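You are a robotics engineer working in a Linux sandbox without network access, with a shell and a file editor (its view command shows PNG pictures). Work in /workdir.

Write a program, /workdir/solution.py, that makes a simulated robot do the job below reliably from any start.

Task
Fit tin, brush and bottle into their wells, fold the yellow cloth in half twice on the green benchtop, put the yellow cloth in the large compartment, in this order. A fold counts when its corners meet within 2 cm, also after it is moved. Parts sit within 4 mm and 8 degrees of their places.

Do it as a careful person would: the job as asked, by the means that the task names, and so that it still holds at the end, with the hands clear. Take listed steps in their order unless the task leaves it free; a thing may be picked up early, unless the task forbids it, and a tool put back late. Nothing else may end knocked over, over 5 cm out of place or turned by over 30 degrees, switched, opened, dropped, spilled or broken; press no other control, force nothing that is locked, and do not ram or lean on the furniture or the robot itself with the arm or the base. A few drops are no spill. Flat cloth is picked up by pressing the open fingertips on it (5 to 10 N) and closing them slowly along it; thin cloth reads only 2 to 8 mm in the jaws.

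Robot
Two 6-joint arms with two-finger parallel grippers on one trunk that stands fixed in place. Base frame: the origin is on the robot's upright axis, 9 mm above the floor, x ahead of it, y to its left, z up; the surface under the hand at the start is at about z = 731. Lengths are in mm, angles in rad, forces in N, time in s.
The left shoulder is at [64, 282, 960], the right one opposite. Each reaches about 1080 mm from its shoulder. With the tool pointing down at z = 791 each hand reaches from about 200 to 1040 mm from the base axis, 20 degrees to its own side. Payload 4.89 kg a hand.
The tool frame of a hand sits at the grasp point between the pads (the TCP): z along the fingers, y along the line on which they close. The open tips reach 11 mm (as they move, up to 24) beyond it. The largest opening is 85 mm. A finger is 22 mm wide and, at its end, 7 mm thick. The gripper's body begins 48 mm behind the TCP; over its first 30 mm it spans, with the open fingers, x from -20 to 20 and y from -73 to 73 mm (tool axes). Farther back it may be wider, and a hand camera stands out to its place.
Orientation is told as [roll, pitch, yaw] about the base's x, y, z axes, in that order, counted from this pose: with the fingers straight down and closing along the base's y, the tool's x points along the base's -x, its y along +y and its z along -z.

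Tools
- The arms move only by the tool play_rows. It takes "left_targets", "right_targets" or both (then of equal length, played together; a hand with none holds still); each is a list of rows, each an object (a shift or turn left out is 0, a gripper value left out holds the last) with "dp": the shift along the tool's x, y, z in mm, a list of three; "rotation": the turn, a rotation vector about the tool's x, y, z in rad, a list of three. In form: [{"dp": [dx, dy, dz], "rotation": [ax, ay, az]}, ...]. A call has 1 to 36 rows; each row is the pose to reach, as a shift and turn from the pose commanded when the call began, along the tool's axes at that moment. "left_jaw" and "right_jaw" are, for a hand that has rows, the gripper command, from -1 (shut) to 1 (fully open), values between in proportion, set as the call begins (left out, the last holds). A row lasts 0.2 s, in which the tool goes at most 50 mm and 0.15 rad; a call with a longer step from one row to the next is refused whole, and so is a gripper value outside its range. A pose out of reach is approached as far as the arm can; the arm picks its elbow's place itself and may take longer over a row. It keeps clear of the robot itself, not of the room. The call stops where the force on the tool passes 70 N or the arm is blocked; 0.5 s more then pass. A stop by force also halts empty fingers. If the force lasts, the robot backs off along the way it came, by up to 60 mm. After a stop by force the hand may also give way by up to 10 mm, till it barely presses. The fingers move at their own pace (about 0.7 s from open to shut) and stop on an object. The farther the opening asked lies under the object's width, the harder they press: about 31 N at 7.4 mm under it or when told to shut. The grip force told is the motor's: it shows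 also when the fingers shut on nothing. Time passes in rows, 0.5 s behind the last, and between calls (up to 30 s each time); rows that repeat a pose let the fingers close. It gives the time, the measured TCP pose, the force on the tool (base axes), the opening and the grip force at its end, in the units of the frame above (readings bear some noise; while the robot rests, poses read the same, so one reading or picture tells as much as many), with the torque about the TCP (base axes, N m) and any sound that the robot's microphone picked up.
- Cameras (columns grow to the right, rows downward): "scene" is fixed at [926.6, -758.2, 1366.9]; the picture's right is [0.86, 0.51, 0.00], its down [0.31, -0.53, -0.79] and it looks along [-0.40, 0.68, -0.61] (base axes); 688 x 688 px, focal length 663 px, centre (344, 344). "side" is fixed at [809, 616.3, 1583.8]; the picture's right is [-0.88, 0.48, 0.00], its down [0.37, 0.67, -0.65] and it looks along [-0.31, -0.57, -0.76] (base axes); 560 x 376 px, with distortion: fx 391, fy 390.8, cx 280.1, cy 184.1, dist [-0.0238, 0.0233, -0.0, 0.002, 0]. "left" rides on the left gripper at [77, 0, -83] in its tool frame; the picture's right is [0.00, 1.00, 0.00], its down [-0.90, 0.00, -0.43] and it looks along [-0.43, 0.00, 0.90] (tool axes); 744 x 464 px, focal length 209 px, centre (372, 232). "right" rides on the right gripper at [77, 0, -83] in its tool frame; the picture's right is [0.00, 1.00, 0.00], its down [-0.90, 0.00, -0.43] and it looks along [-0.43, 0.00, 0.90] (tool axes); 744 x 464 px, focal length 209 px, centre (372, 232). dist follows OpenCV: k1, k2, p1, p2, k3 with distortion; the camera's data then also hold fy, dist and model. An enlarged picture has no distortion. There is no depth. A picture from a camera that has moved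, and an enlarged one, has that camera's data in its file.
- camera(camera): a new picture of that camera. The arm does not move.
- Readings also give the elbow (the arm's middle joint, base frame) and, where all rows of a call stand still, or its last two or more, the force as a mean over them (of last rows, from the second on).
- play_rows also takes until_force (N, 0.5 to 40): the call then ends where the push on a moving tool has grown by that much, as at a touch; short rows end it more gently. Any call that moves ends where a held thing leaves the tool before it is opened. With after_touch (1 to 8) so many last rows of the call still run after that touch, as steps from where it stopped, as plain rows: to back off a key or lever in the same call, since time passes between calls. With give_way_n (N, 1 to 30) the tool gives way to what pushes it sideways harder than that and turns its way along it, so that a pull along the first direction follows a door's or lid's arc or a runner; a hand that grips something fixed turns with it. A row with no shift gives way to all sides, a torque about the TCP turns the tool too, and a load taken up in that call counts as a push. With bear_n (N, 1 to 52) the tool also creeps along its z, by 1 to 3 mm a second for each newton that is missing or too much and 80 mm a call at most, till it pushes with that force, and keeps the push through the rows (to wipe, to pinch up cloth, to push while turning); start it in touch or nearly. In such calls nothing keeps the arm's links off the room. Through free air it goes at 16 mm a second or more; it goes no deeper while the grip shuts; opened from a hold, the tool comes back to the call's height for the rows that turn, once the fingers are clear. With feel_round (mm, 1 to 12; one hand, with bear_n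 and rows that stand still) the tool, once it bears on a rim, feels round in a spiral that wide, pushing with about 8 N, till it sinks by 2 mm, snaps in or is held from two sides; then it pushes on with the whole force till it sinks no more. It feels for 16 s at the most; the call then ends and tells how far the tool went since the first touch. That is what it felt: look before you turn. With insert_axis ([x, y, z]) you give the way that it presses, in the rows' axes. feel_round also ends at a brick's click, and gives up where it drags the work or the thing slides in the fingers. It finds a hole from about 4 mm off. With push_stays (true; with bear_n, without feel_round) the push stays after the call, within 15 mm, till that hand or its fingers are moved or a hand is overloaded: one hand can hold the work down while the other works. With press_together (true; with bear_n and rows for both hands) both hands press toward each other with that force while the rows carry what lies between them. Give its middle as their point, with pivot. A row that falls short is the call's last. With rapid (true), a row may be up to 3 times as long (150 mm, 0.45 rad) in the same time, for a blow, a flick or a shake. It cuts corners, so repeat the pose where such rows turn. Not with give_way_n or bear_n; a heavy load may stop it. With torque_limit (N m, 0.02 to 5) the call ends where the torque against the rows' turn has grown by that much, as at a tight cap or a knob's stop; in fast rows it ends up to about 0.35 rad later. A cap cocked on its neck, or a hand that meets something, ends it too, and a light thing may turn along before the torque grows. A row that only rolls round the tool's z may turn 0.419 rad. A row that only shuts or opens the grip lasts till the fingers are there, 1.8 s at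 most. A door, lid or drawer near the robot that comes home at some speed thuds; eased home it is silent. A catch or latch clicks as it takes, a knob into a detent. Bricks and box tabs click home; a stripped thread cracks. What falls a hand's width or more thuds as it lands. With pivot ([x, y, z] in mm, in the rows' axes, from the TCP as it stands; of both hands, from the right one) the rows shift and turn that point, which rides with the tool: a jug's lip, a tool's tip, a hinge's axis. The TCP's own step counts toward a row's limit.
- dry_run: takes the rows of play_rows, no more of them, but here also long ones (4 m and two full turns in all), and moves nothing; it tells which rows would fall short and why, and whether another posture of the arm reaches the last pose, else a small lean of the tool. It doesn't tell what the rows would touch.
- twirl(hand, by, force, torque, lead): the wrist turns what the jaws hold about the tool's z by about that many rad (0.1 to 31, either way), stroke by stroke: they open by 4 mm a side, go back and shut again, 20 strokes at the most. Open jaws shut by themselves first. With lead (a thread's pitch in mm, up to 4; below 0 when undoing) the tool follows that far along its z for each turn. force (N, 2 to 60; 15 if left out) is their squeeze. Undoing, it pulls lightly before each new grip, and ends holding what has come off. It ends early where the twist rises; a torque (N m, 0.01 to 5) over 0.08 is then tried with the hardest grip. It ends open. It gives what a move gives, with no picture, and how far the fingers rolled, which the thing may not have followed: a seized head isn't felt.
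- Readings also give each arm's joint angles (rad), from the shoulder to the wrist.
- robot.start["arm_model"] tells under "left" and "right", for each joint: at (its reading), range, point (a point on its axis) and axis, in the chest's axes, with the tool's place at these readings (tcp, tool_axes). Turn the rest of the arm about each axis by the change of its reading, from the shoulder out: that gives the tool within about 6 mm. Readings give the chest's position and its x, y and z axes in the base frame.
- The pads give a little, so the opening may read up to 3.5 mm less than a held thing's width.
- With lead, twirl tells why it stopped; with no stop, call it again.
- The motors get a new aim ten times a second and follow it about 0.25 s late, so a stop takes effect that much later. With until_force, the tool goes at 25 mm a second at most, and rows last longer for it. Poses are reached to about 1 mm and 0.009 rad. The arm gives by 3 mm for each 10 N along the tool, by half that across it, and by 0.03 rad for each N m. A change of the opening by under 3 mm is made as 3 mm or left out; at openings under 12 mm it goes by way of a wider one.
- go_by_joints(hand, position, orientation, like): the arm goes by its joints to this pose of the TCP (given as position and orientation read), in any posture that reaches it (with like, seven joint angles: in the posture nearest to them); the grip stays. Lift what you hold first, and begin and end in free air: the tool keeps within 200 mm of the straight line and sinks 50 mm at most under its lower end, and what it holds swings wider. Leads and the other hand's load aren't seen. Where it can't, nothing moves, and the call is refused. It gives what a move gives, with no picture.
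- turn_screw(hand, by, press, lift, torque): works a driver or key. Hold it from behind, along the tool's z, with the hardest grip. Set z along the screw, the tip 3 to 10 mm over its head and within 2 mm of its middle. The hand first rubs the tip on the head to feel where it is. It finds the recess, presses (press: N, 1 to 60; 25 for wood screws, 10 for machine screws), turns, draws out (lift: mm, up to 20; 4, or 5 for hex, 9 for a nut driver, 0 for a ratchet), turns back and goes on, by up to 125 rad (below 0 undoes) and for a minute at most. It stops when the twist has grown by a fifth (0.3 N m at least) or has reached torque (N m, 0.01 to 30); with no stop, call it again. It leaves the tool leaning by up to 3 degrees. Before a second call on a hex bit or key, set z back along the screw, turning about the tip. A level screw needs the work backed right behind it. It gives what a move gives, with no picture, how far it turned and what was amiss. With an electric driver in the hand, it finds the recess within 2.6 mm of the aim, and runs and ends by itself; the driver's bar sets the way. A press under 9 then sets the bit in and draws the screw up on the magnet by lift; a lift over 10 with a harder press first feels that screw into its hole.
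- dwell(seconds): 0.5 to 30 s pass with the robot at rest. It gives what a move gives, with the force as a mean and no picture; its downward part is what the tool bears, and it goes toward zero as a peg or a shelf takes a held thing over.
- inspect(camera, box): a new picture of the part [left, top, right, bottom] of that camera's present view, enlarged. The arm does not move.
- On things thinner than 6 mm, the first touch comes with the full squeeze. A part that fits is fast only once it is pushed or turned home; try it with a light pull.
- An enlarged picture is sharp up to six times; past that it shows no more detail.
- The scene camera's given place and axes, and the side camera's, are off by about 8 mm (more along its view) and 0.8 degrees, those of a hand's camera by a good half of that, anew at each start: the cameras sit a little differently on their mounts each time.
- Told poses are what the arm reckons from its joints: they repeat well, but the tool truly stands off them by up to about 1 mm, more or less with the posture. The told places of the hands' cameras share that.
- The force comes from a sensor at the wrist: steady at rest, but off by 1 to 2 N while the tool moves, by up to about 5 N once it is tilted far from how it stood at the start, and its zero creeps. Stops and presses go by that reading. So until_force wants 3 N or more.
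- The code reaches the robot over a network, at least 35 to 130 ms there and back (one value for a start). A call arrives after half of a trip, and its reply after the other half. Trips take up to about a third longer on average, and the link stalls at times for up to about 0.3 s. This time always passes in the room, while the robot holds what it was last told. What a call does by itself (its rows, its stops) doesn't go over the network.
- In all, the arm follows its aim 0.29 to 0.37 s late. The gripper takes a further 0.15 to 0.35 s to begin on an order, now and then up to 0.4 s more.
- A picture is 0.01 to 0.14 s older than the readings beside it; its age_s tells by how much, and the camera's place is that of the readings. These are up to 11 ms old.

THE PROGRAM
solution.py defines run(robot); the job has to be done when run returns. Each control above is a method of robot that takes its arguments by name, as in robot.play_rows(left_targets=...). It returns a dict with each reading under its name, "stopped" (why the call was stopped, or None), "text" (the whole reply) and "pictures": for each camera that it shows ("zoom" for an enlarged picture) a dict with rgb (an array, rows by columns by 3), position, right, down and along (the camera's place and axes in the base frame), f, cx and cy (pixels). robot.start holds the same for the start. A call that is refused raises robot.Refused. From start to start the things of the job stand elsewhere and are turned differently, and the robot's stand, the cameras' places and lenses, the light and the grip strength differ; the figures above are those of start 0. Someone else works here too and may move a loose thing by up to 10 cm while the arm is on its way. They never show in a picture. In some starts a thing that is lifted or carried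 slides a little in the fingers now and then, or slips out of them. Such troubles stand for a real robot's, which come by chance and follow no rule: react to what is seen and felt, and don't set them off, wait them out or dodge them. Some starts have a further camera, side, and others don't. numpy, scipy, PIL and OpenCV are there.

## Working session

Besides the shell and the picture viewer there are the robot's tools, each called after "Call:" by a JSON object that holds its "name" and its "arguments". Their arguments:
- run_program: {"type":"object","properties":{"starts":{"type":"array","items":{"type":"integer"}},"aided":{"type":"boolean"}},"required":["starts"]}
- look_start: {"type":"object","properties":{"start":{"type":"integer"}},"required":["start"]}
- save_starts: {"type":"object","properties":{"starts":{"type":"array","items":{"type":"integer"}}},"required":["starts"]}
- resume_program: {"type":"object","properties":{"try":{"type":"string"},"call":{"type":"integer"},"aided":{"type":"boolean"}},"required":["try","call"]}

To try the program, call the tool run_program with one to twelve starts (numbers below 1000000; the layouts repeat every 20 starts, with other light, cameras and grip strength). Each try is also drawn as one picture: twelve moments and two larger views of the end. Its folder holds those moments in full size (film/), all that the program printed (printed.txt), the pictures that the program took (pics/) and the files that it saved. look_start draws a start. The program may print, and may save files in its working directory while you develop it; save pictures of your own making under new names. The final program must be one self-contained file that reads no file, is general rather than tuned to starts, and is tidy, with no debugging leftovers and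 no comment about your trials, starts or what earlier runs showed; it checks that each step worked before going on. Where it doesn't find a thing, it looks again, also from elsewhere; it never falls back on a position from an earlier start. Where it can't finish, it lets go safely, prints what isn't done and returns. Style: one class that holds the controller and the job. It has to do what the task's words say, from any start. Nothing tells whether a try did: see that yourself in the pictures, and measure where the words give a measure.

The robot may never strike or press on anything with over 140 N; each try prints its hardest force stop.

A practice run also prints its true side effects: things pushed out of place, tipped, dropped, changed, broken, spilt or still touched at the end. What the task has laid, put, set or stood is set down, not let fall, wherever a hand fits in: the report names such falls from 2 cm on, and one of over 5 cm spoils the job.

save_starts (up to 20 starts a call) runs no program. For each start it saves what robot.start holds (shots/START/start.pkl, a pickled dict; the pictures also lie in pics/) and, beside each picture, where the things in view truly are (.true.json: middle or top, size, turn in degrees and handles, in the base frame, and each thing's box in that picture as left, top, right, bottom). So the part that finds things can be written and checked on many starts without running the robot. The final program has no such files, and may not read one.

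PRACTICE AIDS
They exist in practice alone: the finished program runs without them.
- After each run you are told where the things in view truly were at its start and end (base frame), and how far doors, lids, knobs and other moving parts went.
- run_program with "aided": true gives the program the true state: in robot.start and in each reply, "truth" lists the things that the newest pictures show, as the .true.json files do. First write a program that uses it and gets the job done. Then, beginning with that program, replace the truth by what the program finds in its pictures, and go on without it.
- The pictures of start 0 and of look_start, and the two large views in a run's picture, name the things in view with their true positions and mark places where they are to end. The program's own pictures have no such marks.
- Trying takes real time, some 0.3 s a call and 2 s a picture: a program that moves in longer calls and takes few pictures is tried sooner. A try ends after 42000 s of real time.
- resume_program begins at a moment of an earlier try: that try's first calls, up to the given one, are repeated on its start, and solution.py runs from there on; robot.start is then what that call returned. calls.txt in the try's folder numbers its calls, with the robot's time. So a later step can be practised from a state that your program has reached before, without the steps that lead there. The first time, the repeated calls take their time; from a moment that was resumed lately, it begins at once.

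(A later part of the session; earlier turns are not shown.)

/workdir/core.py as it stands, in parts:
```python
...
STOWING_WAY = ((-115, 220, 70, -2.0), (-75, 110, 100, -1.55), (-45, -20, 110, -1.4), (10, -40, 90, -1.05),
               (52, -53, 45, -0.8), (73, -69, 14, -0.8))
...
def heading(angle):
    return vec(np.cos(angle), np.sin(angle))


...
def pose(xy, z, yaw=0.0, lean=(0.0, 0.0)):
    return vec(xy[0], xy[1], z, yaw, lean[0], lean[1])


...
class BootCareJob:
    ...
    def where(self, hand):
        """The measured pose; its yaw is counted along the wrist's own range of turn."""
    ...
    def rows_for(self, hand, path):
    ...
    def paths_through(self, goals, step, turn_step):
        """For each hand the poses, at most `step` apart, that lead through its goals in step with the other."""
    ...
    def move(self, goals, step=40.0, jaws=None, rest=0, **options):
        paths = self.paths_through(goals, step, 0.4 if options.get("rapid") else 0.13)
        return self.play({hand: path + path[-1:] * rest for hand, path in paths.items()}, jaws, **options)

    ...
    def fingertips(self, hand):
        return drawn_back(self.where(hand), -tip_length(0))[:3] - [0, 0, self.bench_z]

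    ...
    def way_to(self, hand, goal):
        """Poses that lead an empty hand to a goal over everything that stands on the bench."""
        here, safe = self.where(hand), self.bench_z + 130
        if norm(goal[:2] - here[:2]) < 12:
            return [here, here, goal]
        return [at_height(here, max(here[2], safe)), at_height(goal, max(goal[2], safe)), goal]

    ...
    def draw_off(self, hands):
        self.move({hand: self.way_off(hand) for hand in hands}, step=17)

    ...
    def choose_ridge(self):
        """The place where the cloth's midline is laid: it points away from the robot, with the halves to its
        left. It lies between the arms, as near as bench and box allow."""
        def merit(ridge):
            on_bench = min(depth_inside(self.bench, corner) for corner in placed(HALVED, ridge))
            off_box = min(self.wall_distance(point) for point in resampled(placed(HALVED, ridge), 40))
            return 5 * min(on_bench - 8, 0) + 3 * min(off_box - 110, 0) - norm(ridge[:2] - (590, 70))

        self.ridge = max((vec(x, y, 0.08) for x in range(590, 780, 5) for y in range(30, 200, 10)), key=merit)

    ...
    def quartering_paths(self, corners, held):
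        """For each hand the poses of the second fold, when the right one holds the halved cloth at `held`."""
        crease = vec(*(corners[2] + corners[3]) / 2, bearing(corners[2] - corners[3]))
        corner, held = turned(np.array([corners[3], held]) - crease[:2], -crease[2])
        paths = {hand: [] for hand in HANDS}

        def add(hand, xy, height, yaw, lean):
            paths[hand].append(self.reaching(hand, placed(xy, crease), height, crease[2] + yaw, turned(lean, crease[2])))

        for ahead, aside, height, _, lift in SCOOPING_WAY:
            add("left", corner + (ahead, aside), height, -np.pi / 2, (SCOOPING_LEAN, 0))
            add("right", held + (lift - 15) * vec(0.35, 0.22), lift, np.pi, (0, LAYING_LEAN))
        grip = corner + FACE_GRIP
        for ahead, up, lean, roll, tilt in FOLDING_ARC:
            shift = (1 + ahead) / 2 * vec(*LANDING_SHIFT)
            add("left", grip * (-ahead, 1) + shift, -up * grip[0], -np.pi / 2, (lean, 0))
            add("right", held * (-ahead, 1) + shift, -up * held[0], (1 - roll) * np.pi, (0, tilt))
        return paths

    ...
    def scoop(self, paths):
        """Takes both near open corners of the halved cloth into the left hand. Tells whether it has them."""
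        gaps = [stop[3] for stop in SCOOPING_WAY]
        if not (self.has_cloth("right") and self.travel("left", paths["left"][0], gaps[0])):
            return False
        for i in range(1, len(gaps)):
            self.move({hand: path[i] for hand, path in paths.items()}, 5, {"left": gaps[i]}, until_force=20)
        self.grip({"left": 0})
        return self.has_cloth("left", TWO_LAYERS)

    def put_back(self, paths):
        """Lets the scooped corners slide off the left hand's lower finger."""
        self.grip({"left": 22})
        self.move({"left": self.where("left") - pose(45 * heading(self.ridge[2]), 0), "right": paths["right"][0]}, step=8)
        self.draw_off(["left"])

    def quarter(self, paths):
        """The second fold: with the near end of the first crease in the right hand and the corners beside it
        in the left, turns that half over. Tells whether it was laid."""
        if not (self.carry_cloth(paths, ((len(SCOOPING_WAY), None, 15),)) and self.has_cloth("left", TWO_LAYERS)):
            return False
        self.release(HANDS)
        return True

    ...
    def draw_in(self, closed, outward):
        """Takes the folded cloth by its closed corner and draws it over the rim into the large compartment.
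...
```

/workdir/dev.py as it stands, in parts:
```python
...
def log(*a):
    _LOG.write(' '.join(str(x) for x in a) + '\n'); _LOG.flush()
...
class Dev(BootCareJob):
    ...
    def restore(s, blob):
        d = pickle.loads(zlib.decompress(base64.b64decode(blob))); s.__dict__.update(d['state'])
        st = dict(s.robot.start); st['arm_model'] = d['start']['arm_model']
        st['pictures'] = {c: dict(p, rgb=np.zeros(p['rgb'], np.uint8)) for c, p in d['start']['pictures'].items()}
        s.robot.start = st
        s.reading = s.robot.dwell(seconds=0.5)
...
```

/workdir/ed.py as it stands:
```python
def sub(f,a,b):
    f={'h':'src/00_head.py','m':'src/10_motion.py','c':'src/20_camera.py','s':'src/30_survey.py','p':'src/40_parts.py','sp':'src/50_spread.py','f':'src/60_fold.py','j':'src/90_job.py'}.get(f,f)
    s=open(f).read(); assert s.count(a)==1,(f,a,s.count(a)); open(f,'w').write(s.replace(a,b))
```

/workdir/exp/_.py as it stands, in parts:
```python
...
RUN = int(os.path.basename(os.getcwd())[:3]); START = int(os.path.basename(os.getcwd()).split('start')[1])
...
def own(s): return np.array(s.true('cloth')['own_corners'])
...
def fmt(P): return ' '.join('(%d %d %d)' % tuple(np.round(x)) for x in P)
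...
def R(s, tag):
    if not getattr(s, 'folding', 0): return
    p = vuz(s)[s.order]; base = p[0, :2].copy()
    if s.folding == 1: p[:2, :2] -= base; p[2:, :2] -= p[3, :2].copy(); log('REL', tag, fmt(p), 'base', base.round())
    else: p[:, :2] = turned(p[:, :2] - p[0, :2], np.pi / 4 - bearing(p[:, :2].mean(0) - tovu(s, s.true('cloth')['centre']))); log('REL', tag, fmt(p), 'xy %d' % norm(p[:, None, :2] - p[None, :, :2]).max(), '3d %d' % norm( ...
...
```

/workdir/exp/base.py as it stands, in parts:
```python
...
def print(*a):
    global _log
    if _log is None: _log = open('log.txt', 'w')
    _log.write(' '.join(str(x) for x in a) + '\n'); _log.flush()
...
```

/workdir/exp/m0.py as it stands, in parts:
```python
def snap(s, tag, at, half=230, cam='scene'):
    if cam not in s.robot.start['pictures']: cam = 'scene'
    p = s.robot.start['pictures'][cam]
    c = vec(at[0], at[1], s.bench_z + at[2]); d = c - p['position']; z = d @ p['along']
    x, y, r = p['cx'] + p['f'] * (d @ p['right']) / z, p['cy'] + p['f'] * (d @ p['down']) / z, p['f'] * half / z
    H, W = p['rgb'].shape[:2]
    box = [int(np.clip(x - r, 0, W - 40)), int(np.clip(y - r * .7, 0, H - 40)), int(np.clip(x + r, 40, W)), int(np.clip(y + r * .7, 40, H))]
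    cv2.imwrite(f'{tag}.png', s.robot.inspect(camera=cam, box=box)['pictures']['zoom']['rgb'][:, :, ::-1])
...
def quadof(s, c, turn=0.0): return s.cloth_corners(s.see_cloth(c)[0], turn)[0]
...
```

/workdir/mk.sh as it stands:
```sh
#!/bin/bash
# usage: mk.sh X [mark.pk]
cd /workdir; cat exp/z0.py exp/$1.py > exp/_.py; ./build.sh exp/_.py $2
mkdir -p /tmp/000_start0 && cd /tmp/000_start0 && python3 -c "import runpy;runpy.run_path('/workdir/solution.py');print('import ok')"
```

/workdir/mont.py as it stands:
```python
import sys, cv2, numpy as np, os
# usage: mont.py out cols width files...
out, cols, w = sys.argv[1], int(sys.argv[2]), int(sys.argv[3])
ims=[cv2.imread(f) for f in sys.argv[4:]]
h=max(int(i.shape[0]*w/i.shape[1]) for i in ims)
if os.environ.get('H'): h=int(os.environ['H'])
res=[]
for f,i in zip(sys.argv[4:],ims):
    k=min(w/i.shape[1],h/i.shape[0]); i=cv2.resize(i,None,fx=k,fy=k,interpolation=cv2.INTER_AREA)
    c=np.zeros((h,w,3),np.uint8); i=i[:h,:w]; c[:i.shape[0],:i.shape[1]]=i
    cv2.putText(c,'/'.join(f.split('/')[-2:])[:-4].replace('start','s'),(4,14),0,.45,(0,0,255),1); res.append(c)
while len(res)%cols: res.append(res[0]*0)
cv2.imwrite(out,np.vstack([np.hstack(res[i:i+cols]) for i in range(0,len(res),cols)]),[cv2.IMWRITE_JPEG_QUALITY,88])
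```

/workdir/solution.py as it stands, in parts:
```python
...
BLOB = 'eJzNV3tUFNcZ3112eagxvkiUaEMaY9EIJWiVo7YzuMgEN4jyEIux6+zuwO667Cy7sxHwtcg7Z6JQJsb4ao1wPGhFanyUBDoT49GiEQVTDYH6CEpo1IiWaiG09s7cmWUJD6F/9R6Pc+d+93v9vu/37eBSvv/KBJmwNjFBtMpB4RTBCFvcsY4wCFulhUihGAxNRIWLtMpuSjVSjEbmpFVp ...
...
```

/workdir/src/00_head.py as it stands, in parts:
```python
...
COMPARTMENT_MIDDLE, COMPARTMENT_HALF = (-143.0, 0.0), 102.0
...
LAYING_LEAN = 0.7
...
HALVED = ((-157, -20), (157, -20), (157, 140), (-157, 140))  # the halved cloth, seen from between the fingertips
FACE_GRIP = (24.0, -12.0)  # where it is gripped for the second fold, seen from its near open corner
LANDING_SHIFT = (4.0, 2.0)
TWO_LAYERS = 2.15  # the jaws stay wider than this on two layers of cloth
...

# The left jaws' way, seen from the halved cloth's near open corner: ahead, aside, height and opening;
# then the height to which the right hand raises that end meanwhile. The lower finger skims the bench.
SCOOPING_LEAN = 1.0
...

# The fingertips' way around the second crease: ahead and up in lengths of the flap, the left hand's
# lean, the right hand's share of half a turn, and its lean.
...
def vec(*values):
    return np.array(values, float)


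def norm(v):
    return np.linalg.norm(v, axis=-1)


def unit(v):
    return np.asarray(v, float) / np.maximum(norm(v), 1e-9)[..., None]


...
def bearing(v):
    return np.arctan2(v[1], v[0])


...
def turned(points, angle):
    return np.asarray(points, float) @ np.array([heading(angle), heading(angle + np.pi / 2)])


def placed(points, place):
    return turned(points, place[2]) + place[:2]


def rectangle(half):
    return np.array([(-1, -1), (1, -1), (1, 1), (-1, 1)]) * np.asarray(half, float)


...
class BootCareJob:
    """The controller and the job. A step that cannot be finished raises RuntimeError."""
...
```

Call:
{"name": "resume_program", "arguments": {"try": "087_start1", "call": 149, "aided": true}}

```text
start 1: the program ran to its end; ended at 470 s after 24 calls; force stops 0; side effects: none; picture: runs/092_start1/film.png
truly, at the start (base frame, mm): red balm tin middle [582.0, 324.0, 751.0], turned -137.0 degrees; boot brush middle [585.0, -10.0, 752.0], turned 22.0 degrees; small oil bottle middle [558.0, 186.0, 771.0], turned -73.0 degrees; yellow cloth middle [741.0, 256.0, 756.0], its own corners [[762.0, 378.0, 739.0], [712.0, 272.0, 739.0], [797.0, 130.0, 739.0], [654.0, 283.0, 739.0]], 29% lying open; green benchtop top [836.0, -50.0, 738.0], turned -84.0 degrees; large compartment top [674.0, -402.0, 742.0], turned -84.0 degrees; black care box middle [714.0, -398.0, 753.0], turned -84.0 degrees
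truly, at the end (base frame, mm): red balm tin middle [477.0, 487.0, 751.0], turned -114.0 degrees; boot brush middle [576.0, 496.0, 752.0], turned 25.0 degrees; small oil bottle middle [674.0, 508.0, 771.0], turned -45.0 degrees; yellow cloth middle [726.0, 147.0, 742.0], its own corners [[809.0, 227.0, 739.0], [791.0, 212.0, 741.0], [793.0, 212.0, 739.0], [797.0, 231.0, 742.0]], 28% lying open; green benchtop top [836.0, -50.0, 738.0], turned -84.0 degrees; large compartment top [674.0, -402.0, 742.0], turned -84.0 degrees
```

Call:
{"name": "resume_program", "arguments": {"try": "087_start1", "call": 149, "aided": true}}

```text
start 1: the program ran to its end; ended at 462 s after 20 calls; force stops 0; side effects: none; picture: runs/093_start1/film.png
truly, at the start (base frame, mm): red balm tin middle [582.0, 324.0, 751.0], turned -137.0 degrees; boot brush middle [585.0, -10.0, 752.0], turned 22.0 degrees; small oil bottle middle [558.0, 186.0, 771.0], turned -73.0 degrees; yellow cloth middle [741.0, 256.0, 756.0], its own corners [[762.0, 378.0, 739.0], [712.0, 272.0, 739.0], [797.0, 130.0, 739.0], [654.0, 283.0, 739.0]], 29% lying open; green benchtop top [836.0, -50.0, 738.0], turned -84.0 degrees; large compartment top [674.0, -402.0, 742.0], turned -84.0 degrees; black care box middle [714.0, -398.0, 753.0], turned -84.0 degrees
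truly, at the end (base frame, mm): red balm tin middle [477.0, 487.0, 751.0], turned -114.0 degrees; boot brush middle [576.0, 496.0, 752.0], turned 25.0 degrees; small oil bottle middle [674.0, 508.0, 771.0], turned -45.0 degrees; yellow cloth middle [731.0, 146.0, 744.0], its own corners [[818.0, 228.0, 739.0], [782.0, 213.0, 741.0], [785.0, 214.0, 739.0], [804.0, 228.0, 743.0]], 28% lying open; green benchtop top [836.0, -50.0, 738.0], turned -84.0 degrees; large compartment top [674.0, -402.0, 742.0], turned -84.0 degrees
```

Call:
{"name": "resume_program", "arguments": {"try": "087_start1", "call": 149, "aided": true}}

```text
start 1: the program ran to its end; ended at 466 s after 24 calls; force stops 0; side effects: none; picture: runs/094_start1/film.png
truly, at the start (base frame, mm): red balm tin middle [582.0, 324.0, 751.0], turned -137.0 degrees; boot brush middle [585.0, -10.0, 752.0], turned 22.0 degrees; small oil bottle middle [558.0, 186.0, 771.0], turned -73.0 degrees; yellow cloth middle [741.0, 256.0, 756.0], its own corners [[762.0, 378.0, 739.0], [712.0, 272.0, 739.0], [797.0, 130.0, 739.0], [654.0, 283.0, 739.0]], 29% lying open; green benchtop top [836.0, -50.0, 738.0], turned -84.0 degrees; large compartment top [674.0, -402.0, 742.0], turned -84.0 degrees; black care box middle [714.0, -398.0, 753.0], turned -84.0 degrees
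truly, at the end (base frame, mm): red balm tin middle [477.0, 487.0, 751.0], turned -114.0 degrees; boot brush middle [576.0, 496.0, 752.0], turned 25.0 degrees; small oil bottle middle [674.0, 508.0, 771.0], turned -45.0 degrees; yellow cloth middle [728.0, 146.0, 742.0], its own corners [[811.0, 228.0, 739.0], [789.0, 214.0, 741.0], [790.0, 214.0, 739.0], [800.0, 230.0, 742.0]], 29% lying open; green benchtop top [836.0, -50.0, 738.0], turned -84.0 degrees; large compartment top [674.0, -402.0, 742.0], turned -84.0 degrees
```

```bash
cd /workdir; cat runs/09[234]_start1/log.txt | grep -v "MARK\|END" | cut -c1-170;  H=190 python3 mont.py view/m.jpg 7 270 runs/092_start1/w{1,2,3,5,8,9,z}.png runs/094_start1/w{1,2,3,5,8,9,z}.png runs/093_start1/w{3,8,9,z}.png
```

```text
   TEXT 3 ["left hand (row 16: the arm would meet the robot's body; short by 3.0 mm and 0.0 rad)"]
(4, -66, 32, 66) (8, 28, 88) [-0.7, -1.0, -1.8] (308 -10 3) (302 -12 13) (-5 -14 13) (-6 -16 3)
(56, -66, 32, 66) (8, 28, 88) [-0.9, -0.7, -1.6] (307 -11 3) (300 -13 13) (-4 -11 15) (-6 -17 6)
(56, -66, 32, 9) (8, 28, 88) [-1.0, -0.6, -1.9] (307 -11 3) (300 -13 13) (-3 -11 15) (4 -31 19)
(52, -66, 32, 9) (4, 5, 50) [-0.7, -0.9, -2.2] (307 -11 3) (300 -13 13) (0 -8 28) (3 -26 20)
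(48, -22, 30, 9) (4, 0, 42) [-0.7, -1.3, -2.1] (307 -11 3) (300 -13 13) (15 -9 59) (19 -2 46)
WIDTHS 2.8 (15 0 -44) (20 0 -32)
REL down (0 0 8) (-5 -2 13) (-4 11 49) (-10 18 43) xy 20 3d 42 base [-17. 265.]
W [2.8, 3.7]
SEE [23 470s] (2 278 1) (-17 265 3) (-15 265 1) (-9 284 4) open 0.28 quad [162. 177. 167. 157.] stray 19 [ 0. 19.  8. -0.]
REL fold2 (0 0 1) (-2 0 3) (16 15 1) (4 19 4) xy 23 3d 23 base [-15. 265.]
(4, -66, 32, 66) (8, 28, 88) [-0.7, -1.2, -1.7] (308 -10 3) (301 -13 13) (-6 -14 13) (-6 -17 3)
(56, -66, 32, 66) (8, 28, 88) [-1.1, -1.3, -2.0] (308 -10 3) (301 -13 13) (-4 -11 15) (-6 -17 6)
(48, -66, 30, 30) (8, 28, 88) [-0.6, -0.9, -1.9] (308 -10 3) (301 -13 13) (0 -8 21) (-3 -19 15)
WIDTHS 2.5 (56 -26 -38) (42 -33 -33)
REL down (0 0 4) (-3 -1 6) (27 4 37) (13 6 32) xy 30 3d 43 base [-23. 268.]
W [2.5, 2.5]
SEE [19 462s] (11 278 1) (-26 267 3) (-23 268 1) (-3 280 5) open 0.28 quad [168. 168. 180. 162.] stray 34 [ 4. 34.  8.  2.]
REL fold2 (0 0 1) (-3 -1 3) (34 12 1) (20 13 5) xy 39 3d 39 base [-23. 268.]
(4, -66, 32, 66) (8, 28, 88) [-0.7, -1.2, -1.7] (308 -10 3) (301 -12 13) (-5 -14 13) (-6 -17 3)
(56, -66, 32, 66) (8, 28, 88) [-0.7, -1.0, -1.9] (307 -10 3) (301 -13 13) (-4 -11 15) (-6 -17 5)
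(56, -66, 32, 30) (8, 28, 88) [-0.8, -1.3, -1.8] (307 -10 3) (301 -13 13) (-2 -9 15) (0 -27 14)
(52, -52, 32, 30) (8, 15, 65) [-0.4, -1.5, -2.0] (307 -10 3) (301 -13 13) (4 2 26) (-1 -11 14)
(48, -35, 30, 30) (4, 0, 42) [-0.7, -1.3, -2.2] (308 -10 3) (301 -13 13) (11 -3 48) (11 0 36)
WIDTHS 2.5 (23 14 -40) (33 0 -34)
REL down (0 0 8) (-4 -2 14) (9 5 41) (0 15 41) xy 17 3d 36 base [-20. 268.]
W [2.5, 3.1]
SEE [23 465s] (4 279 1) (-19 267 3) (-18 267 1) (-7 282 4) open 0.29 quad [168. 176. 168. 157.] stray 18 [ 1. 18.  7. -1.]
REL fold2 (0 0 1) (-1 0 3) (22 13 1) (11 16 4) xy 26 3d 26 base [-18. 267.]
```

View /workdir/view/m.jpg

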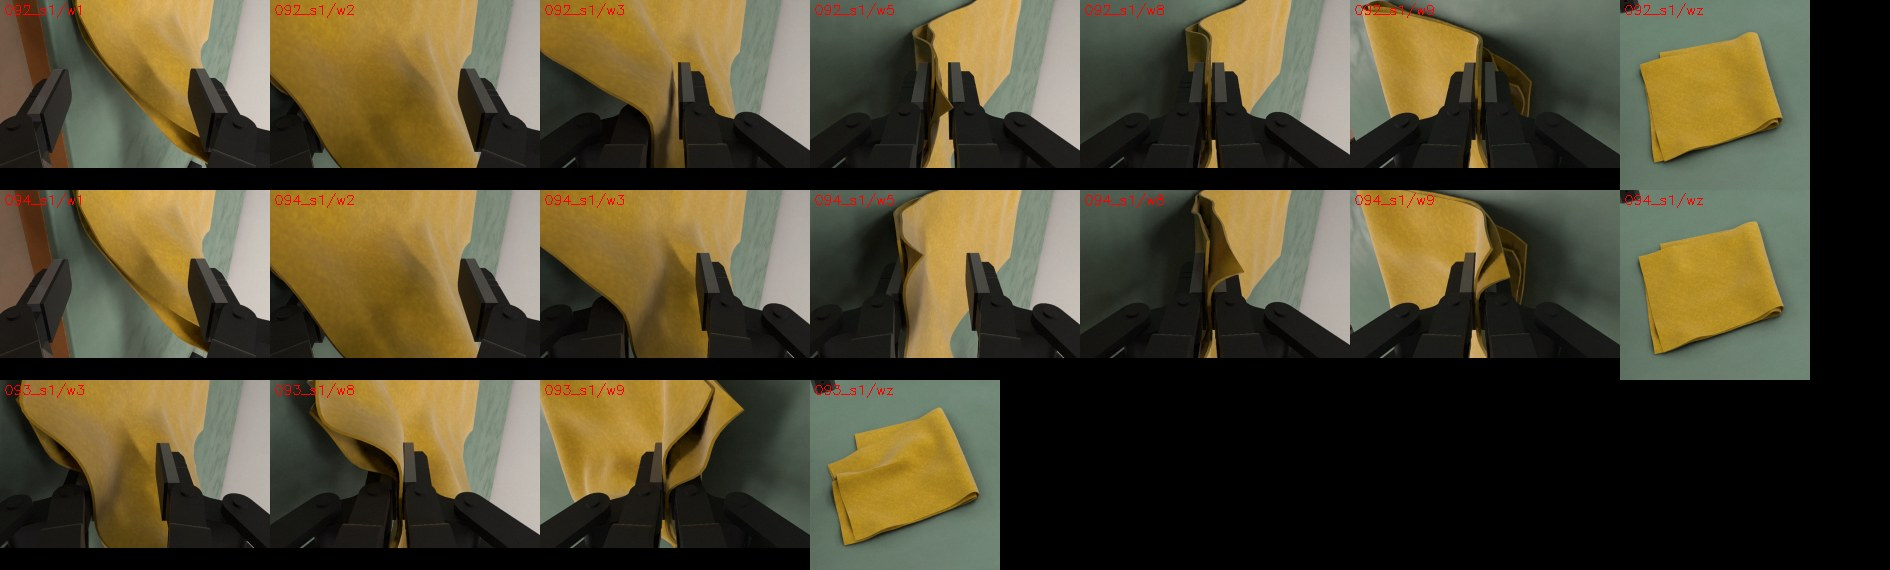

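```bash
cd /workdir && python3 - <<'E'
from ed import sub
s=open('src/00_head.py').read()
a=s.index("# The left jaws' way"); b=s.index("# The fingertips' way around")
s=s[:a]+'''# The left jaws' way, seen from the halved cloth's near open corner: ahead, aside, height, lean and opening;
# then the right hand's shift ahead and aside, and its height. It raises the cloth over the lower finger.
SCOOPING_WAY = ((2, -66, 45, 0.7, 66, 0, 0, 15), (10, -66, 29, 0.85, 66, 15, 27, 86), (64, -66, 32, 1.0, 66, 15, 27, 86),
                (49, -66, 32, 1.0, 30, 15, 27, 86), (44, -52, 32, 1.0, 30, 10, 15, 65), (38, -32, 30, 1.0, 14, 4, 0, 42))

'''+s[b:]
open('src/00_head.py','w').write(s)
sub('h','FACE_GRIP = (24.0, -12.0)','FACE_GRIP = (36.0, -30.0)')
sub('h','LANDING_SHIFT = (4.0, 2.0)','LANDING_SHIFT = (-3.0, -5.0)')
sub('f','''        for ahead, aside, height, _, lift in SCOOPING_WAY:
            add("left", corner + (ahead, aside), height, -np.pi / 2, (SCOOPING_LEAN, 0))
            add("right", held + (lift - 15) * vec(0.35, 0.22), lift, np.pi, (0, LAYING_LEAN))
''','''        for ahead, aside, height, lean, _, *shift, lift in SCOOPING_WAY:
            add("left", corner + (ahead, aside), height, -np.pi / 2, (lean, 0))
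            add("right", held + shift, lift, np.pi, (0, LAYING_LEAN))
''')
sub('f','gaps = [stop[3] for','gaps = [stop[4] for')
sub('f','norm(ridge[:2] - (590, 70))','norm(ridge[:2] - (625, 70))'); sub('f','range(590, 780, 5)','range(625, 780, 5)')
E
cat exp/m0.py - > exp/j4.py <<'E'
def wide(s, tag): cv2.imwrite(f'{tag}.png', s.robot.inspect(camera='left', box=[252, 170, 492, 320])['pictures']['zoom']['rgb'][:, :, ::-1])
@guarded
def run(s):
    s.restore(BLOB); c = s.corners; s.folding = 1
    F = vec(*c[3], bearing(c[2] - c[3]))
    rel = lambda: fmt(np.column_stack([turned(own(s)[s.order, :2] - F[:2], -F[2]), own(s)[s.order, 2] - s.bench_z]))
    for dx in (-65, -50, -35, -20):
        row = []
        for dy in (-40, 0, 60):
            p = BootCareJob.quartering_paths(s, c + (dx, dy), s.fingertips('right')[:2] + (dx, dy))['left']
            P = s.paths_through({'left': s.way_to('left', p[0]) + p[1:8]}, 120, 0.4)
            row.append("body" in s.robot.dry_run(left_targets=s.rows_for('left', P['left']))['text'])
        log('ridge', 645 + dx, row)
    for j in range(2):
        paths = s.quartering_paths(c, s.fingertips('right')[:2])
        s.scoop(paths); wide(s, f'w{j}'); log(rel())
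        if j == 0: s.put_back(paths); c = quadof(s, c); log('back', rel())
    s.quarter(paths)
    c = quadof(s, placed(rectangle((80, 80)) + (78, 60), s.ridge)); R(s, 'fold2'); snap(s, 'wz', vec(*c.mean(0), 0), 130)
    hold = s.draw_in(c[0], unit(c[0] - c[2])); c = quadof(s, placed(rectangle((80, 80)) + COMPARTMENT_MIDDLE, s.box), 1.5); R(s, 'box'); snap(s, 'wzz', vec(*c.mean(0), 0), 130)
E
./mk.sh j4 runs/089_start1/mark_once0.pk
```

```text
import ok
```

Call:
{"name": "resume_program", "arguments": {"try": "087_start1", "call": 149, "aided": true}}

```text
start 1: the program ran to its end; ended at 537 s after 60 calls; force stops 0; side effects: none; picture: runs/095_start1/film.png
truly, at the start (base frame, mm): red balm tin middle [582.0, 324.0, 751.0], turned -137.0 degrees; boot brush middle [585.0, -10.0, 752.0], turned 22.0 degrees; small oil bottle middle [558.0, 186.0, 771.0], turned -73.0 degrees; yellow cloth middle [741.0, 256.0, 756.0], its own corners [[762.0, 378.0, 739.0], [712.0, 272.0, 739.0], [797.0, 130.0, 739.0], [654.0, 283.0, 739.0]], 29% lying open; green benchtop top [836.0, -50.0, 738.0], turned -84.0 degrees; large compartment top [674.0, -402.0, 742.0], turned -84.0 degrees; black care box middle [714.0, -398.0, 753.0], turned -84.0 degrees
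truly, at the end (base frame, mm): red balm tin middle [477.0, 487.0, 751.0], turned -114.0 degrees; boot brush middle [576.0, 496.0, 752.0], turned 25.0 degrees; small oil bottle middle [674.0, 508.0, 771.0], turned -45.0 degrees; yellow cloth middle [675.0, -409.0, 751.0], its own corners [[600.0, -346.0, 752.0], [597.0, -338.0, 752.0], [587.0, -334.0, 749.0], [600.0, -353.0, 753.0]], 24% lying open; green benchtop top [836.0, -50.0, 738.0], turned -84.0 degrees; large compartment top [674.0, -402.0, 742.0], turned -84.0 degrees; black care box middle [714.0, -398.0, 753.0], turned -84.0 degrees
```

```bash
cd /workdir; cat runs/095_start1/log.txt | grep -v "MARK\|END" | cut -c1-170;  H=280 python3 mont.py view/m.jpg 4 400 runs/095_start1/w*.png
```

```text
ridge 580 [True, True, False]
ridge 595 [True, True, False]
ridge 610 [True, True, False]
ridge 625 [False, False, False]
WIDTHS [2.5, 2.8] (20 14 -28) (32 1 -24)
(312 -6 4) (307 -9 13) (22 -12 57) (18 -1 44)
   TEXT 24 ["left hand (row 4: the arm would meet the robot's body; short by 6.0 mm and 0.0 rad)"]
SEE [28 450s] (-335 276 12) (-27 271 13) (-22 274 4) (-336 277 3) open 0.5 quad [312. 159. 319. 158.] stray 17 [15.  0.  5.  6.]
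back (312 -6 4) (307 -9 13) (-2 -9 12) (-2 -8 3)
WIDTHS [2.5, 2.8] (28 12 -21) (35 1 -17)
(312 -6 3) (307 -9 13) (22 -7 51) (19 -1 40)
REL down (0 0 4) (-4 -3 12) (-16 -6 22) (-23 3 26) xy 22 3d 31 base [-20. 275.]
W [2.5, 3.7]
REL fold2 (0 0 4) (-3 -1 5) (-10 1 7) (-16 4 14) xy 16 3d 18 base [-19. 275.]
SEE [45 492s] (-29 276 7) (-22 274 5) (-19 275 4) (-35 278 14) open 0.27 quad [158. 162. 160. 158.] stray 8 [1. 1. 8. 0.]
REL fold2 (0 0 4) (-3 -1 5) (-10 1 7) (-16 4 14) xy 16 3d 18 base [-19. 275.]
REL down (0 0 11) (-4 -10 14) (-13 -12 14) (-20 -11 15) xy 23 3d 23 base [-277. -257.]
W [85.2, 3.7]
REL stowed (0 0 11) (-5 -10 14) (-13 -12 14) (-20 -11 15) xy 23 3d 23 base [-277. -256.]
SEE [59 537s] (-266 -270 14) (-268 -261 14) (-277 -256 11) (-266 -277 15) open 0.24 quad [149. 146. 174. 172.] stray 18 [ 1. -0. 18.  7.]
REL box (0 0 11) (-5 -10 14) (-13 -12 14) (-20 -11 15) xy 23 3d 23 base [-277. -256.]
```

View /workdir/view/m.jpg

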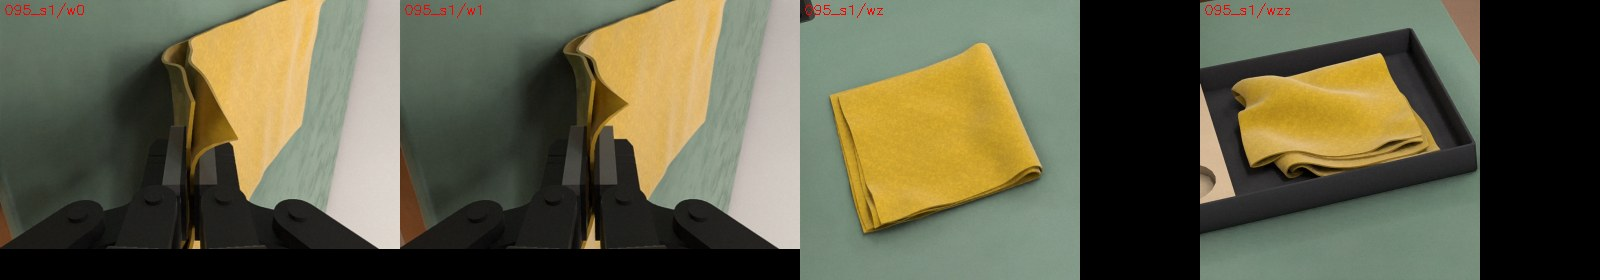

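```bash
cd /workdir && python3 - <<'E'
from ed import sub
sub('h','(49, -66, 32, 1.0, 30, 15, 27, 86), (44, -52, 32, 1.0, 30, 10, 15, 65), (38, -32, 30, 1.0, 14, 4, 0, 42))','(52, -66, 32, 1.0, 30, 15, 27, 86), (48, -52, 32, 1.0, 30, 10, 15, 65), (43, -30, 30, 1.0, 14, 4, 0, 42))')
sub('h','FACE_GRIP = (36.0, -30.0)','FACE_GRIP = (33.0, -28.0)')
sub('h','LANDING_SHIFT = (-3.0, -5.0)','LANDING_SHIFT = (-1.0, -3.0)')
sub('f','''        self.move({"left": self.where("left") - pose(45 * heading(self.ridge[2]), 0), "right": paths["right"][0]}, step=8)
        self.draw_off(["left"])
''','''        self.move({"left": [self.where("left") - pose(50 * heading(self.ridge[2]), 0), paths["left"][0] - pose((20, 0), 0)],
                   "right": [paths["right"][0]] * 2}, step=8)
''')
E
cat exp/m0.py - > exp/j4.py <<'E'
A = STOWING_WAY
WAYS = [A,
        A[:3] + ((10, -40, 90, -0.9), (52, -53, 45, -0.6), (73, -69, 14, -0.62)),
        ((-115, 220, 90, -2.0), (-75, 110, 135, -1.55), (-45, 5, 150, -1.2), (-5, -15, 130, -0.9), (40, -45, 75, -0.8), (73, -69, 14, -0.8)),
        ((-115, 220, 70, -1.8), (-95, 110, 100, -1.3), (-55, -10, 110, -1.1), (0, -25, 100, -0.85), (45, -48, 60, -0.75), (73, -69, 14, -0.75))]
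@guarded
def run(s):
    global STOWING_WAY
    s.restore(BLOB); c = s.corners; s.folding = 1; STOWING_WAY = WAYS[RUN - 96]
    paths = s.quartering_paths(c, s.fingertips('right')[:2])
    s.scoop(paths); s.quarter(paths)
    c = quadof(s, placed(rectangle((80, 80)) + (78, 60), s.ridge)); R(s, 'fold2'); snap(s, 'wz', vec(*c.mean(0), 0), 130)
    hold = s.draw_in(c[0], unit(c[0] - c[2])); c = quadof(s, placed(rectangle((80, 80)) + COMPARTMENT_MIDDLE, s.box), 1.5); R(s, 'box')
E
./mk.sh j4 runs/089_start1/mark_once0.pk
```

```text
import ok
```

```bash
cd /workdir; ls runs | tail -2; tail -9 solution.py | cut -c1-150
```

```text
094_start1
095_start1
        ((-115, 220, 70, -1.8), (-95, 110, 100, -1.3), (-55, -10, 110, -1.1), (0, -25, 100, -0.85), (45, -48, 60, -0.75), (73, -69, 14, -0.75))]
@guarded
def run(s):
    global STOWING_WAY
    s.restore(BLOB); c = s.corners; s.folding = 1; STOWING_WAY = WAYS[RUN - 96]
    paths = s.quartering_paths(c, s.fingertips('right')[:2])
    s.scoop(paths); s.quarter(paths)
    c = quadof(s, placed(rectangle((80, 80)) + (78, 60), s.ridge)); R(s, 'fold2'); snap(s, 'wz', vec(*c.mean(0), 0), 130)
    hold = s.draw_in(c[0], unit(c[0] - c[2])); c = quadof(s, placed(rectangle((80, 80)) + COMPARTMENT_MIDDLE, s.box), 1.5); R(s, 'box')
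```

Call:
{"name": "resume_program", "arguments": {"try": "087_start1", "call": 149, "aided": true}}

```text
start 1: the program ran to its end; ended at 510 s after 31 calls; force stops 0; side effects: none; picture: runs/096_start1/film.png
truly, at the start (base frame, mm): red balm tin middle [582.0, 324.0, 751.0], turned -137.0 degrees; boot brush middle [585.0, -10.0, 752.0], turned 22.0 degrees; small oil bottle middle [558.0, 186.0, 771.0], turned -73.0 degrees; yellow cloth middle [741.0, 256.0, 756.0], its own corners [[762.0, 378.0, 739.0], [712.0, 272.0, 739.0], [797.0, 130.0, 739.0], [654.0, 283.0, 739.0]], 29% lying open; green benchtop top [836.0, -50.0, 738.0], turned -84.0 degrees; large compartment top [674.0, -402.0, 742.0], turned -84.0 degrees; black care box middle [714.0, -398.0, 753.0], turned -84.0 degrees
truly, at the end (base frame, mm): red balm tin middle [477.0, 487.0, 751.0], turned -114.0 degrees; boot brush middle [576.0, 496.0, 752.0], turned 25.0 degrees; small oil bottle middle [674.0, 508.0, 771.0], turned -45.0 degrees; yellow cloth middle [672.0, -405.0, 747.0], its own corners [[602.0, -331.0, 749.0], [592.0, -336.0, 752.0], [588.0, -335.0, 746.0], [602.0, -338.0, 753.0]], 26% lying open; green benchtop top [836.0, -50.0, 738.0], turned -84.0 degrees; large compartment top [674.0, -402.0, 742.0], turned -84.0 degrees; black care box middle [714.0, -398.0, 753.0], turned -84.0 degrees
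```

Call:
{"name": "resume_program", "arguments": {"try": "087_start1", "call": 149, "aided": true}}

```text
start 1: the program ran to its end; ended at 506 s after 31 calls; force stops 0; side effects: none; picture: runs/097_start1/film.png
truly, at the start (base frame, mm): red balm tin middle [582.0, 324.0, 751.0], turned -137.0 degrees; boot brush middle [585.0, -10.0, 752.0], turned 22.0 degrees; small oil bottle middle [558.0, 186.0, 771.0], turned -73.0 degrees; yellow cloth middle [741.0, 256.0, 756.0], its own corners [[762.0, 378.0, 739.0], [712.0, 272.0, 739.0], [797.0, 130.0, 739.0], [654.0, 283.0, 739.0]], 29% lying open; green benchtop top [836.0, -50.0, 738.0], turned -84.0 degrees; large compartment top [674.0, -402.0, 742.0], turned -84.0 degrees; black care box middle [714.0, -398.0, 753.0], turned -84.0 degrees
truly, at the end (base frame, mm): red balm tin middle [477.0, 487.0, 751.0], turned -114.0 degrees; boot brush middle [576.0, 496.0, 752.0], turned 25.0 degrees; small oil bottle middle [674.0, 508.0, 771.0], turned -45.0 degrees; yellow cloth middle [671.0, -405.0, 747.0], its own corners [[602.0, -330.0, 749.0], [593.0, -335.0, 752.0], [588.0, -333.0, 746.0], [602.0, -337.0, 752.0]], 26% lying open; green benchtop top [836.0, -50.0, 738.0], turned -84.0 degrees; large compartment top [674.0, -402.0, 742.0], turned -84.0 degrees; black care box middle [714.0, -398.0, 753.0], turned -84.0 degrees
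```

Call:
{"name": "resume_program", "arguments": {"try": "087_start1", "call": 149, "aided": true}}

```text
start 1: the program ran to its end; ended at 508 s after 31 calls; force stops 0; side effects: none; picture: runs/098_start1/film.png
truly, at the start (base frame, mm): red balm tin middle [582.0, 324.0, 751.0], turned -137.0 degrees; boot brush middle [585.0, -10.0, 752.0], turned 22.0 degrees; small oil bottle middle [558.0, 186.0, 771.0], turned -73.0 degrees; yellow cloth middle [741.0, 256.0, 756.0], its own corners [[762.0, 378.0, 739.0], [712.0, 272.0, 739.0], [797.0, 130.0, 739.0], [654.0, 283.0, 739.0]], 29% lying open; green benchtop top [836.0, -50.0, 738.0], turned -84.0 degrees; large compartment top [674.0, -402.0, 742.0], turned -84.0 degrees; black care box middle [714.0, -398.0, 753.0], turned -84.0 degrees
truly, at the end (base frame, mm): red balm tin middle [477.0, 487.0, 751.0], turned -114.0 degrees; boot brush middle [576.0, 496.0, 752.0], turned 25.0 degrees; small oil bottle middle [674.0, 508.0, 771.0], turned -45.0 degrees; yellow cloth middle [670.0, -404.0, 750.0], its own corners [[608.0, -325.0, 744.0], [592.0, -337.0, 751.0], [588.0, -334.0, 745.0], [605.0, -332.0, 748.0]], 25% lying open; green benchtop top [836.0, -50.0, 738.0], turned -84.0 degrees; large compartment top [674.0, -402.0, 742.0], turned -84.0 degrees; black care box middle [714.0, -398.0, 753.0], turned -84.0 degrees
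```

Call:
{"name": "resume_program", "arguments": {"try": "087_start1", "call": 149, "aided": true}}

```text
start 1: the program ran to its end; ended at 507 s after 31 calls; force stops 0; side effects: none; picture: runs/099_start1/film.png
truly, at the start (base frame, mm): red balm tin middle [582.0, 324.0, 751.0], turned -137.0 degrees; boot brush middle [585.0, -10.0, 752.0], turned 22.0 degrees; small oil bottle middle [558.0, 186.0, 771.0], turned -73.0 degrees; yellow cloth middle [741.0, 256.0, 756.0], its own corners [[762.0, 378.0, 739.0], [712.0, 272.0, 739.0], [797.0, 130.0, 739.0], [654.0, 283.0, 739.0]], 29% lying open; green benchtop top [836.0, -50.0, 738.0], turned -84.0 degrees; large compartment top [674.0, -402.0, 742.0], turned -84.0 degrees; black care box middle [714.0, -398.0, 753.0], turned -84.0 degrees
truly, at the end (base frame, mm): red balm tin middle [477.0, 487.0, 751.0], turned -114.0 degrees; boot brush middle [576.0, 496.0, 752.0], turned 25.0 degrees; small oil bottle middle [674.0, 508.0, 771.0], turned -45.0 degrees; yellow cloth middle [670.0, -406.0, 747.0], its own corners [[598.0, -333.0, 749.0], [589.0, -339.0, 751.0], [585.0, -337.0, 746.0], [598.0, -341.0, 753.0]], 27% lying open; green benchtop top [836.0, -50.0, 738.0], turned -84.0 degrees; large compartment top [674.0, -402.0, 742.0], turned -84.0 degrees; black care box middle [714.0, -398.0, 753.0], turned -84.0 degrees
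```

```bash
cd /workdir; for r in 096 097 098 099; do grep -h "WIDTHS\|REL box\|TEXT\|STOP" runs/${r}_start1/log.txt | cut -c1-100;  grep -h "REL fold2" runs/${r}_start1/log.txt | tail -1| cut -c1-70; done; H=330 python3 mont.py view/m.jpg 4 400 $(for r in 096 097 098 099; do ls runs/${r}_start1/v*.png | tail -1; done)
```

```text
WIDTHS [2.5, 2.8] (16 15 -32) (29 1 -29)
REL box (0 0 8) (-1 -4 14) (3 -14 11) (-4 -14 15) xy 14 3d 15 base [-276. -258.]
REL fold2 (0 0 2) (-3 -2 3) (10 -2 1) (3 1 5) xy 13 3d 13 base [-19. 2
WIDTHS [2.5, 2.8] (17 15 -33) (29 1 -29)
REL box (0 0 8) (-2 -5 14) (3 -14 11) (-4 -14 14) xy 14 3d 15 base [-276. -256.]
REL fold2 (0 0 2) (-3 -2 3) (8 0 1) (3 1 6) xy 11 3d 11 base [-19. 275
WIDTHS [2.5, 2.8] (16 15 -33) (29 2 -28)
REL box (0 0 7) (-3 -4 13) (9 -20 6) (2 -17 10) xy 21 3d 21 base [-276. -257.]
REL fold2 (0 0 2) (-3 -1 4) (10 -3 1) (3 0 6) xy 13 3d 13 base [-19. 2
WIDTHS [2.5, 2.8] (16 15 -32) (29 1 -29)
REL box (0 0 8) (-2 -4 13) (3 -13 11) (-5 -13 15) xy 13 3d 15 base [-280. -259.]
REL fold2 (0 0 2) (-3 -2 3) (10 -2 1) (3 1 6) xy 13 3d 13 base [-19. 2
```

View /workdir/view/m.jpg

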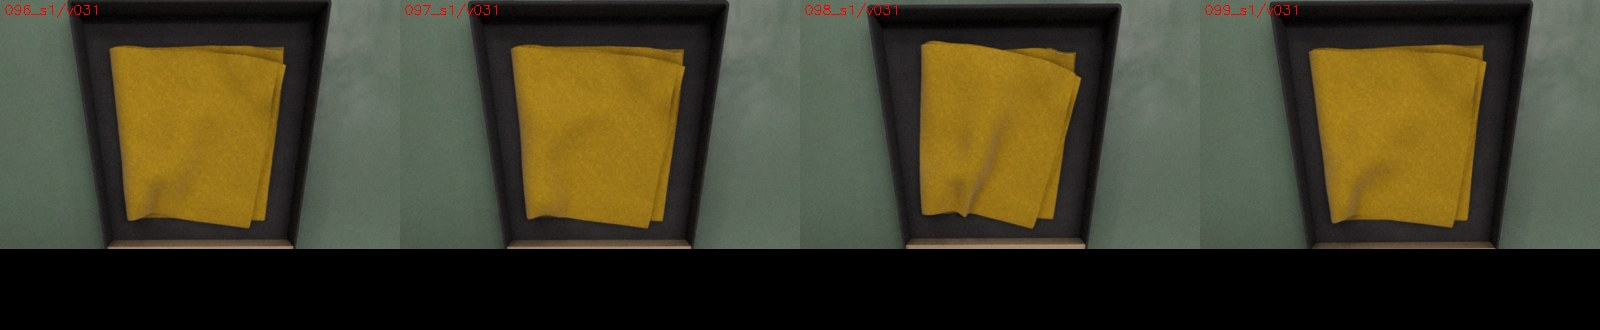

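```bash
cd /workdir; cat > a15.py <<'E'
import sys,glob,re
for f in sorted(glob.glob(f'runs/{sys.argv[1]}*/log.txt')):
    last='';acts=''
    for l in open(f):
        l=l.strip()
        if l.startswith('SEE'): last=l
        elif l.startswith('lay_out'): acts+='L'
        elif l.startswith('iron'): acts+='i'
        elif l.startswith('MARK flat'): flat=last; A=acts[-6:]; acts=''
        elif l.startswith('REL fold1'):
            P=[[int(x) for x in p.split()] for p in re.findall(r'\(([^)]*)\)',flat)]
            cx=sum(p[0] for p in P)/4; cy=sum(p[1] for p in P)/4
            key=lambda p:{(0,0):0,(1,0):1,(1,1):2,(0,1):3}[(p[0]>cx,p[1]>cy)]
            P.sort(key=key)
            import math
            print(f.split('/')[1][9:], flat.split()[1][1:], A, 'z',[p[2] for p in P], 'diag', [round(math.dist(P[i][:2],P[i+2][:2])) for i in (0,1)], flat[flat.index('stray'):], '|', l[10:l.index('base')])
E
python3 a15.py 087
```

```text
0 360 LLLLii z [4, 8, 7, 0] diag [439, 439] stray 6 [2. 3. 6. 2.] | (0 0 0) (-5 2 9) (-2 -1 3) (0 0 0) 
1 135 LLLLi z [1, 1, 8, 13] diag [435, 436] stray 6 [2. 5. 6. 5.] | (0 0 3) (-5 -2 13) (1 0 13) (0 0 3) 
14 117 LLii z [9, 12, 6, 15] diag [437, 430] stray 7 [ 3.  7. -0.  1.] | (0 0 1) (3 5 22) (6 -3 23) (0 0 1) 
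14 399 iiLiii z [2, 1, 1, 15] diag [440, 436] stray 5 [5. 5. 5. 2.] | (0 0 1) (0 2 3) (8 1 18) (0 0 9) 
15 111 LLii z [13, 13, 2, 9] diag [431, 437] stray 6 [ 6. -0.  4.  4.] | (0 0 5) (-5 -2 6) (0 -9 14) (0 0 1) 
15 298 LiiiLi z [9, 1, 1, 12] diag [441, 436] stray 5 [1. 4. 5. 4.] | (0 0 9) (3 1 11) (9 -3 18) (0 0 1) 
15 562 iiLiii z [22, 1, 1, 11] diag [415, 433] stray 7 [7. 4. 5. 4.] | (0 0 10) (-2 4 9) (-55 17 10) (0 0 10) 
16 280 iLiiLi z [22, 5, 6, 5] diag [431, 440] stray 5 [3. 5. 3. 4.] | (0 0 1) (-3 6 10) (-1 1 7) (0 0 6) 
16 422 LLi z [12, 12, 5, 9] diag [434, 427] stray 6 [6. 3. 6. 4.] | (0 0 1) (21 17 8) (10 -2 14) (0 0 1) 
17 197 LiiLii z [21, 4, 1, 11] diag [434, 438] stray 4 [2. 3. 4. 1.] | (0 0 1) (-3 3 4) (-15 14 11) (0 0 1) 
17 459 iiiLLL z [1, 1, 1, 9] diag [418, 413] stray 5 [4. 1. 4. 5.] | (0 0 7) (2 2 7) (-1 0 14) (0 0 11) 
18 163 LiiLii z [21, 3, 1, 1] diag [412, 448] stray 10 [10.  0.  4. -0.] | (0 0 1) (-5 0 2) (-39 27 1) (0 0 4) 
18 359 LiLiii z [1, 20, 4, 11] diag [443, 423] stray 8 [1. 8. 3. 2.] | (0 0 1) (25 34 2) (5 1 13) (0 0 5) 
19 89 LLi z [3, 9, 8, 5] diag [436, 439] stray 4 [-0.  2.  4.  4.] | (0 0 1) (-8 0 13) (1 -2 7) (0 0 1) 
19 257 LLLii z [14, 4, 8, 8] diag [432, 434] stray 5 [3. 5. 4. 4.] | (0 0 1) (-4 4 10) (0 -3 18) (0 0 1) 
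19 519 LLLLii z [1, 9, 1, 17] diag [439, 428] stray 6 [3. 3. 4. 6.] | (0 0 1) (22 14 14) (12 16 18) (0 0 6) 
2 90 LLi z [17, 2, 11, 9] diag [427, 440] stray 5 [-0.  5.  5.  5.] | (0 0 1) (-6 -4 14) (-19 7 14) (0 0 1) 
3 140 LLLLi z [1, 1, 4, 1] diag [436, 448] stray 5 [4. 0. 3. 5.] | (0 0 6) (-2 -1 7) (-4 0 2) (0 0 1) 
3 278 LLi z [1, 5, 1, 12] diag [440, 431] stray 7 [ 7. -0.  4.  3.] | (0 0 1) (-3 4 2) (5 -3 19) (0 0 9) 
3 462 LiiLii z [1, 9, 10, 8] diag [446, 432] stray 4 [2. 3. 2. 4.] | (0 0 1) (7 -4 13) (10 0 11) (0 0 6) 
4 162 LLLiii z [15, 0, 0, 14] diag [433, 442] stray 10 [1. 6. 3. 3.] | (0 0 0) (-8 1 1) (-3 -4 8) (0 0 0) 
4 410 iiiLii z [0, 0, 2, 20] diag [438, 428] stray 9 [4. 4. 4. 9.] | (0 0 10) (3 -3 9) (12 -8 22) (0 0 5) 
5 287 iLiiLi z [23, 3, 1, 12] diag [416, 437] stray 12 [12.  6.  4.  4.] | (0 0 1) (-3 8 1) (-28 32 10) (0 0 3) 
```

```bash
cd /workdir && H=330 python3 mont.py view/m.jpg 4 400 runs/087_start15/v562.png runs/087_start16/v422.png runs/087_start17/v197.png runs/087_start18/v163.png runs/087_start18/v359.png runs/087_start19/v519.png runs/087_start2/v090.png runs/087_start5/v287.png; for x in 15:562 16:422 17:197 18:163 18:359 19:519 2:90 5:287; do echo $x; grep -B4 "MARK flat. call ${x#*:}$" runs/087_start${x%:*}/log.txt | grep SEE | sed 's/open.*stray//; s/SEE \[[0-9]* [0-9]*s\]//' ; done
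```

```text
15:562
 (-226 298 12) (-256 8 24) (28 -56 1) (74 245 1)  15 [15.  4.  4.  5.]
 (-275 261 11) (-286 -28 22) (7 -68 1) (34 237 1)  7 [7. 4. 5. 4.]
16:422
 (46 190 4) (-251 166 11) (-249 -129 12) (54 -115 11)  11 [ 6.  4.  6. 11.]
 (46 191 5) (-259 177 9) (-251 -126 12) (52 -115 12)  6 [6. 3. 6. 4.]
17:197
 (56 -188 4) (-220 -132 16) (-208 161 11) (100 124 1)  14 [14.  4.  5.  2.]
 (53 -190 4) (-246 -143 21) (-208 162 11) (98 121 1)  4 [2. 3. 4. 1.]
18:163
 (37 -59 3) (-206 28 2) (-219 300 2) (83 249 1)  36 [36. -0.  5.  7.]
 (32 -59 3) (-255 9 21) (-230 304 1) (80 249 1)  10 [10.  0.  4. -0.]
18:359
 (81 301 4) (70 1 20) (-232 -12 1) (-229 300 11)  8 [1. 8. 3. 2.]
19:519
 (-202 -133 1) (-197 154 17) (87 197 1) (85 -96 23)  21 [ 4. 21.  4. 17.]
 (-178 -155 1) (-204 150 17) (103 182 1) (124 -125 9)  6 [3. 3. 4. 6.]
2:90
 (-300 410 9) (-293 116 18) (0 88 2) (6 396 11)  16 [16.  5.  5.  4.]
 (-304 407 9) (-315 102 17) (-8 82 2) (1 389 11)  5 [-0.  5.  5.  5.]
5:287
 (-264 180 12) (-249 -103 2) (31 -139 3) (44 170 1)  30 [30.  5.  4.  4.]
 (-267 178 12) (-261 -117 23) (28 -144 3) (42 168 1)  12 [12.  6.  4.  4.]
```

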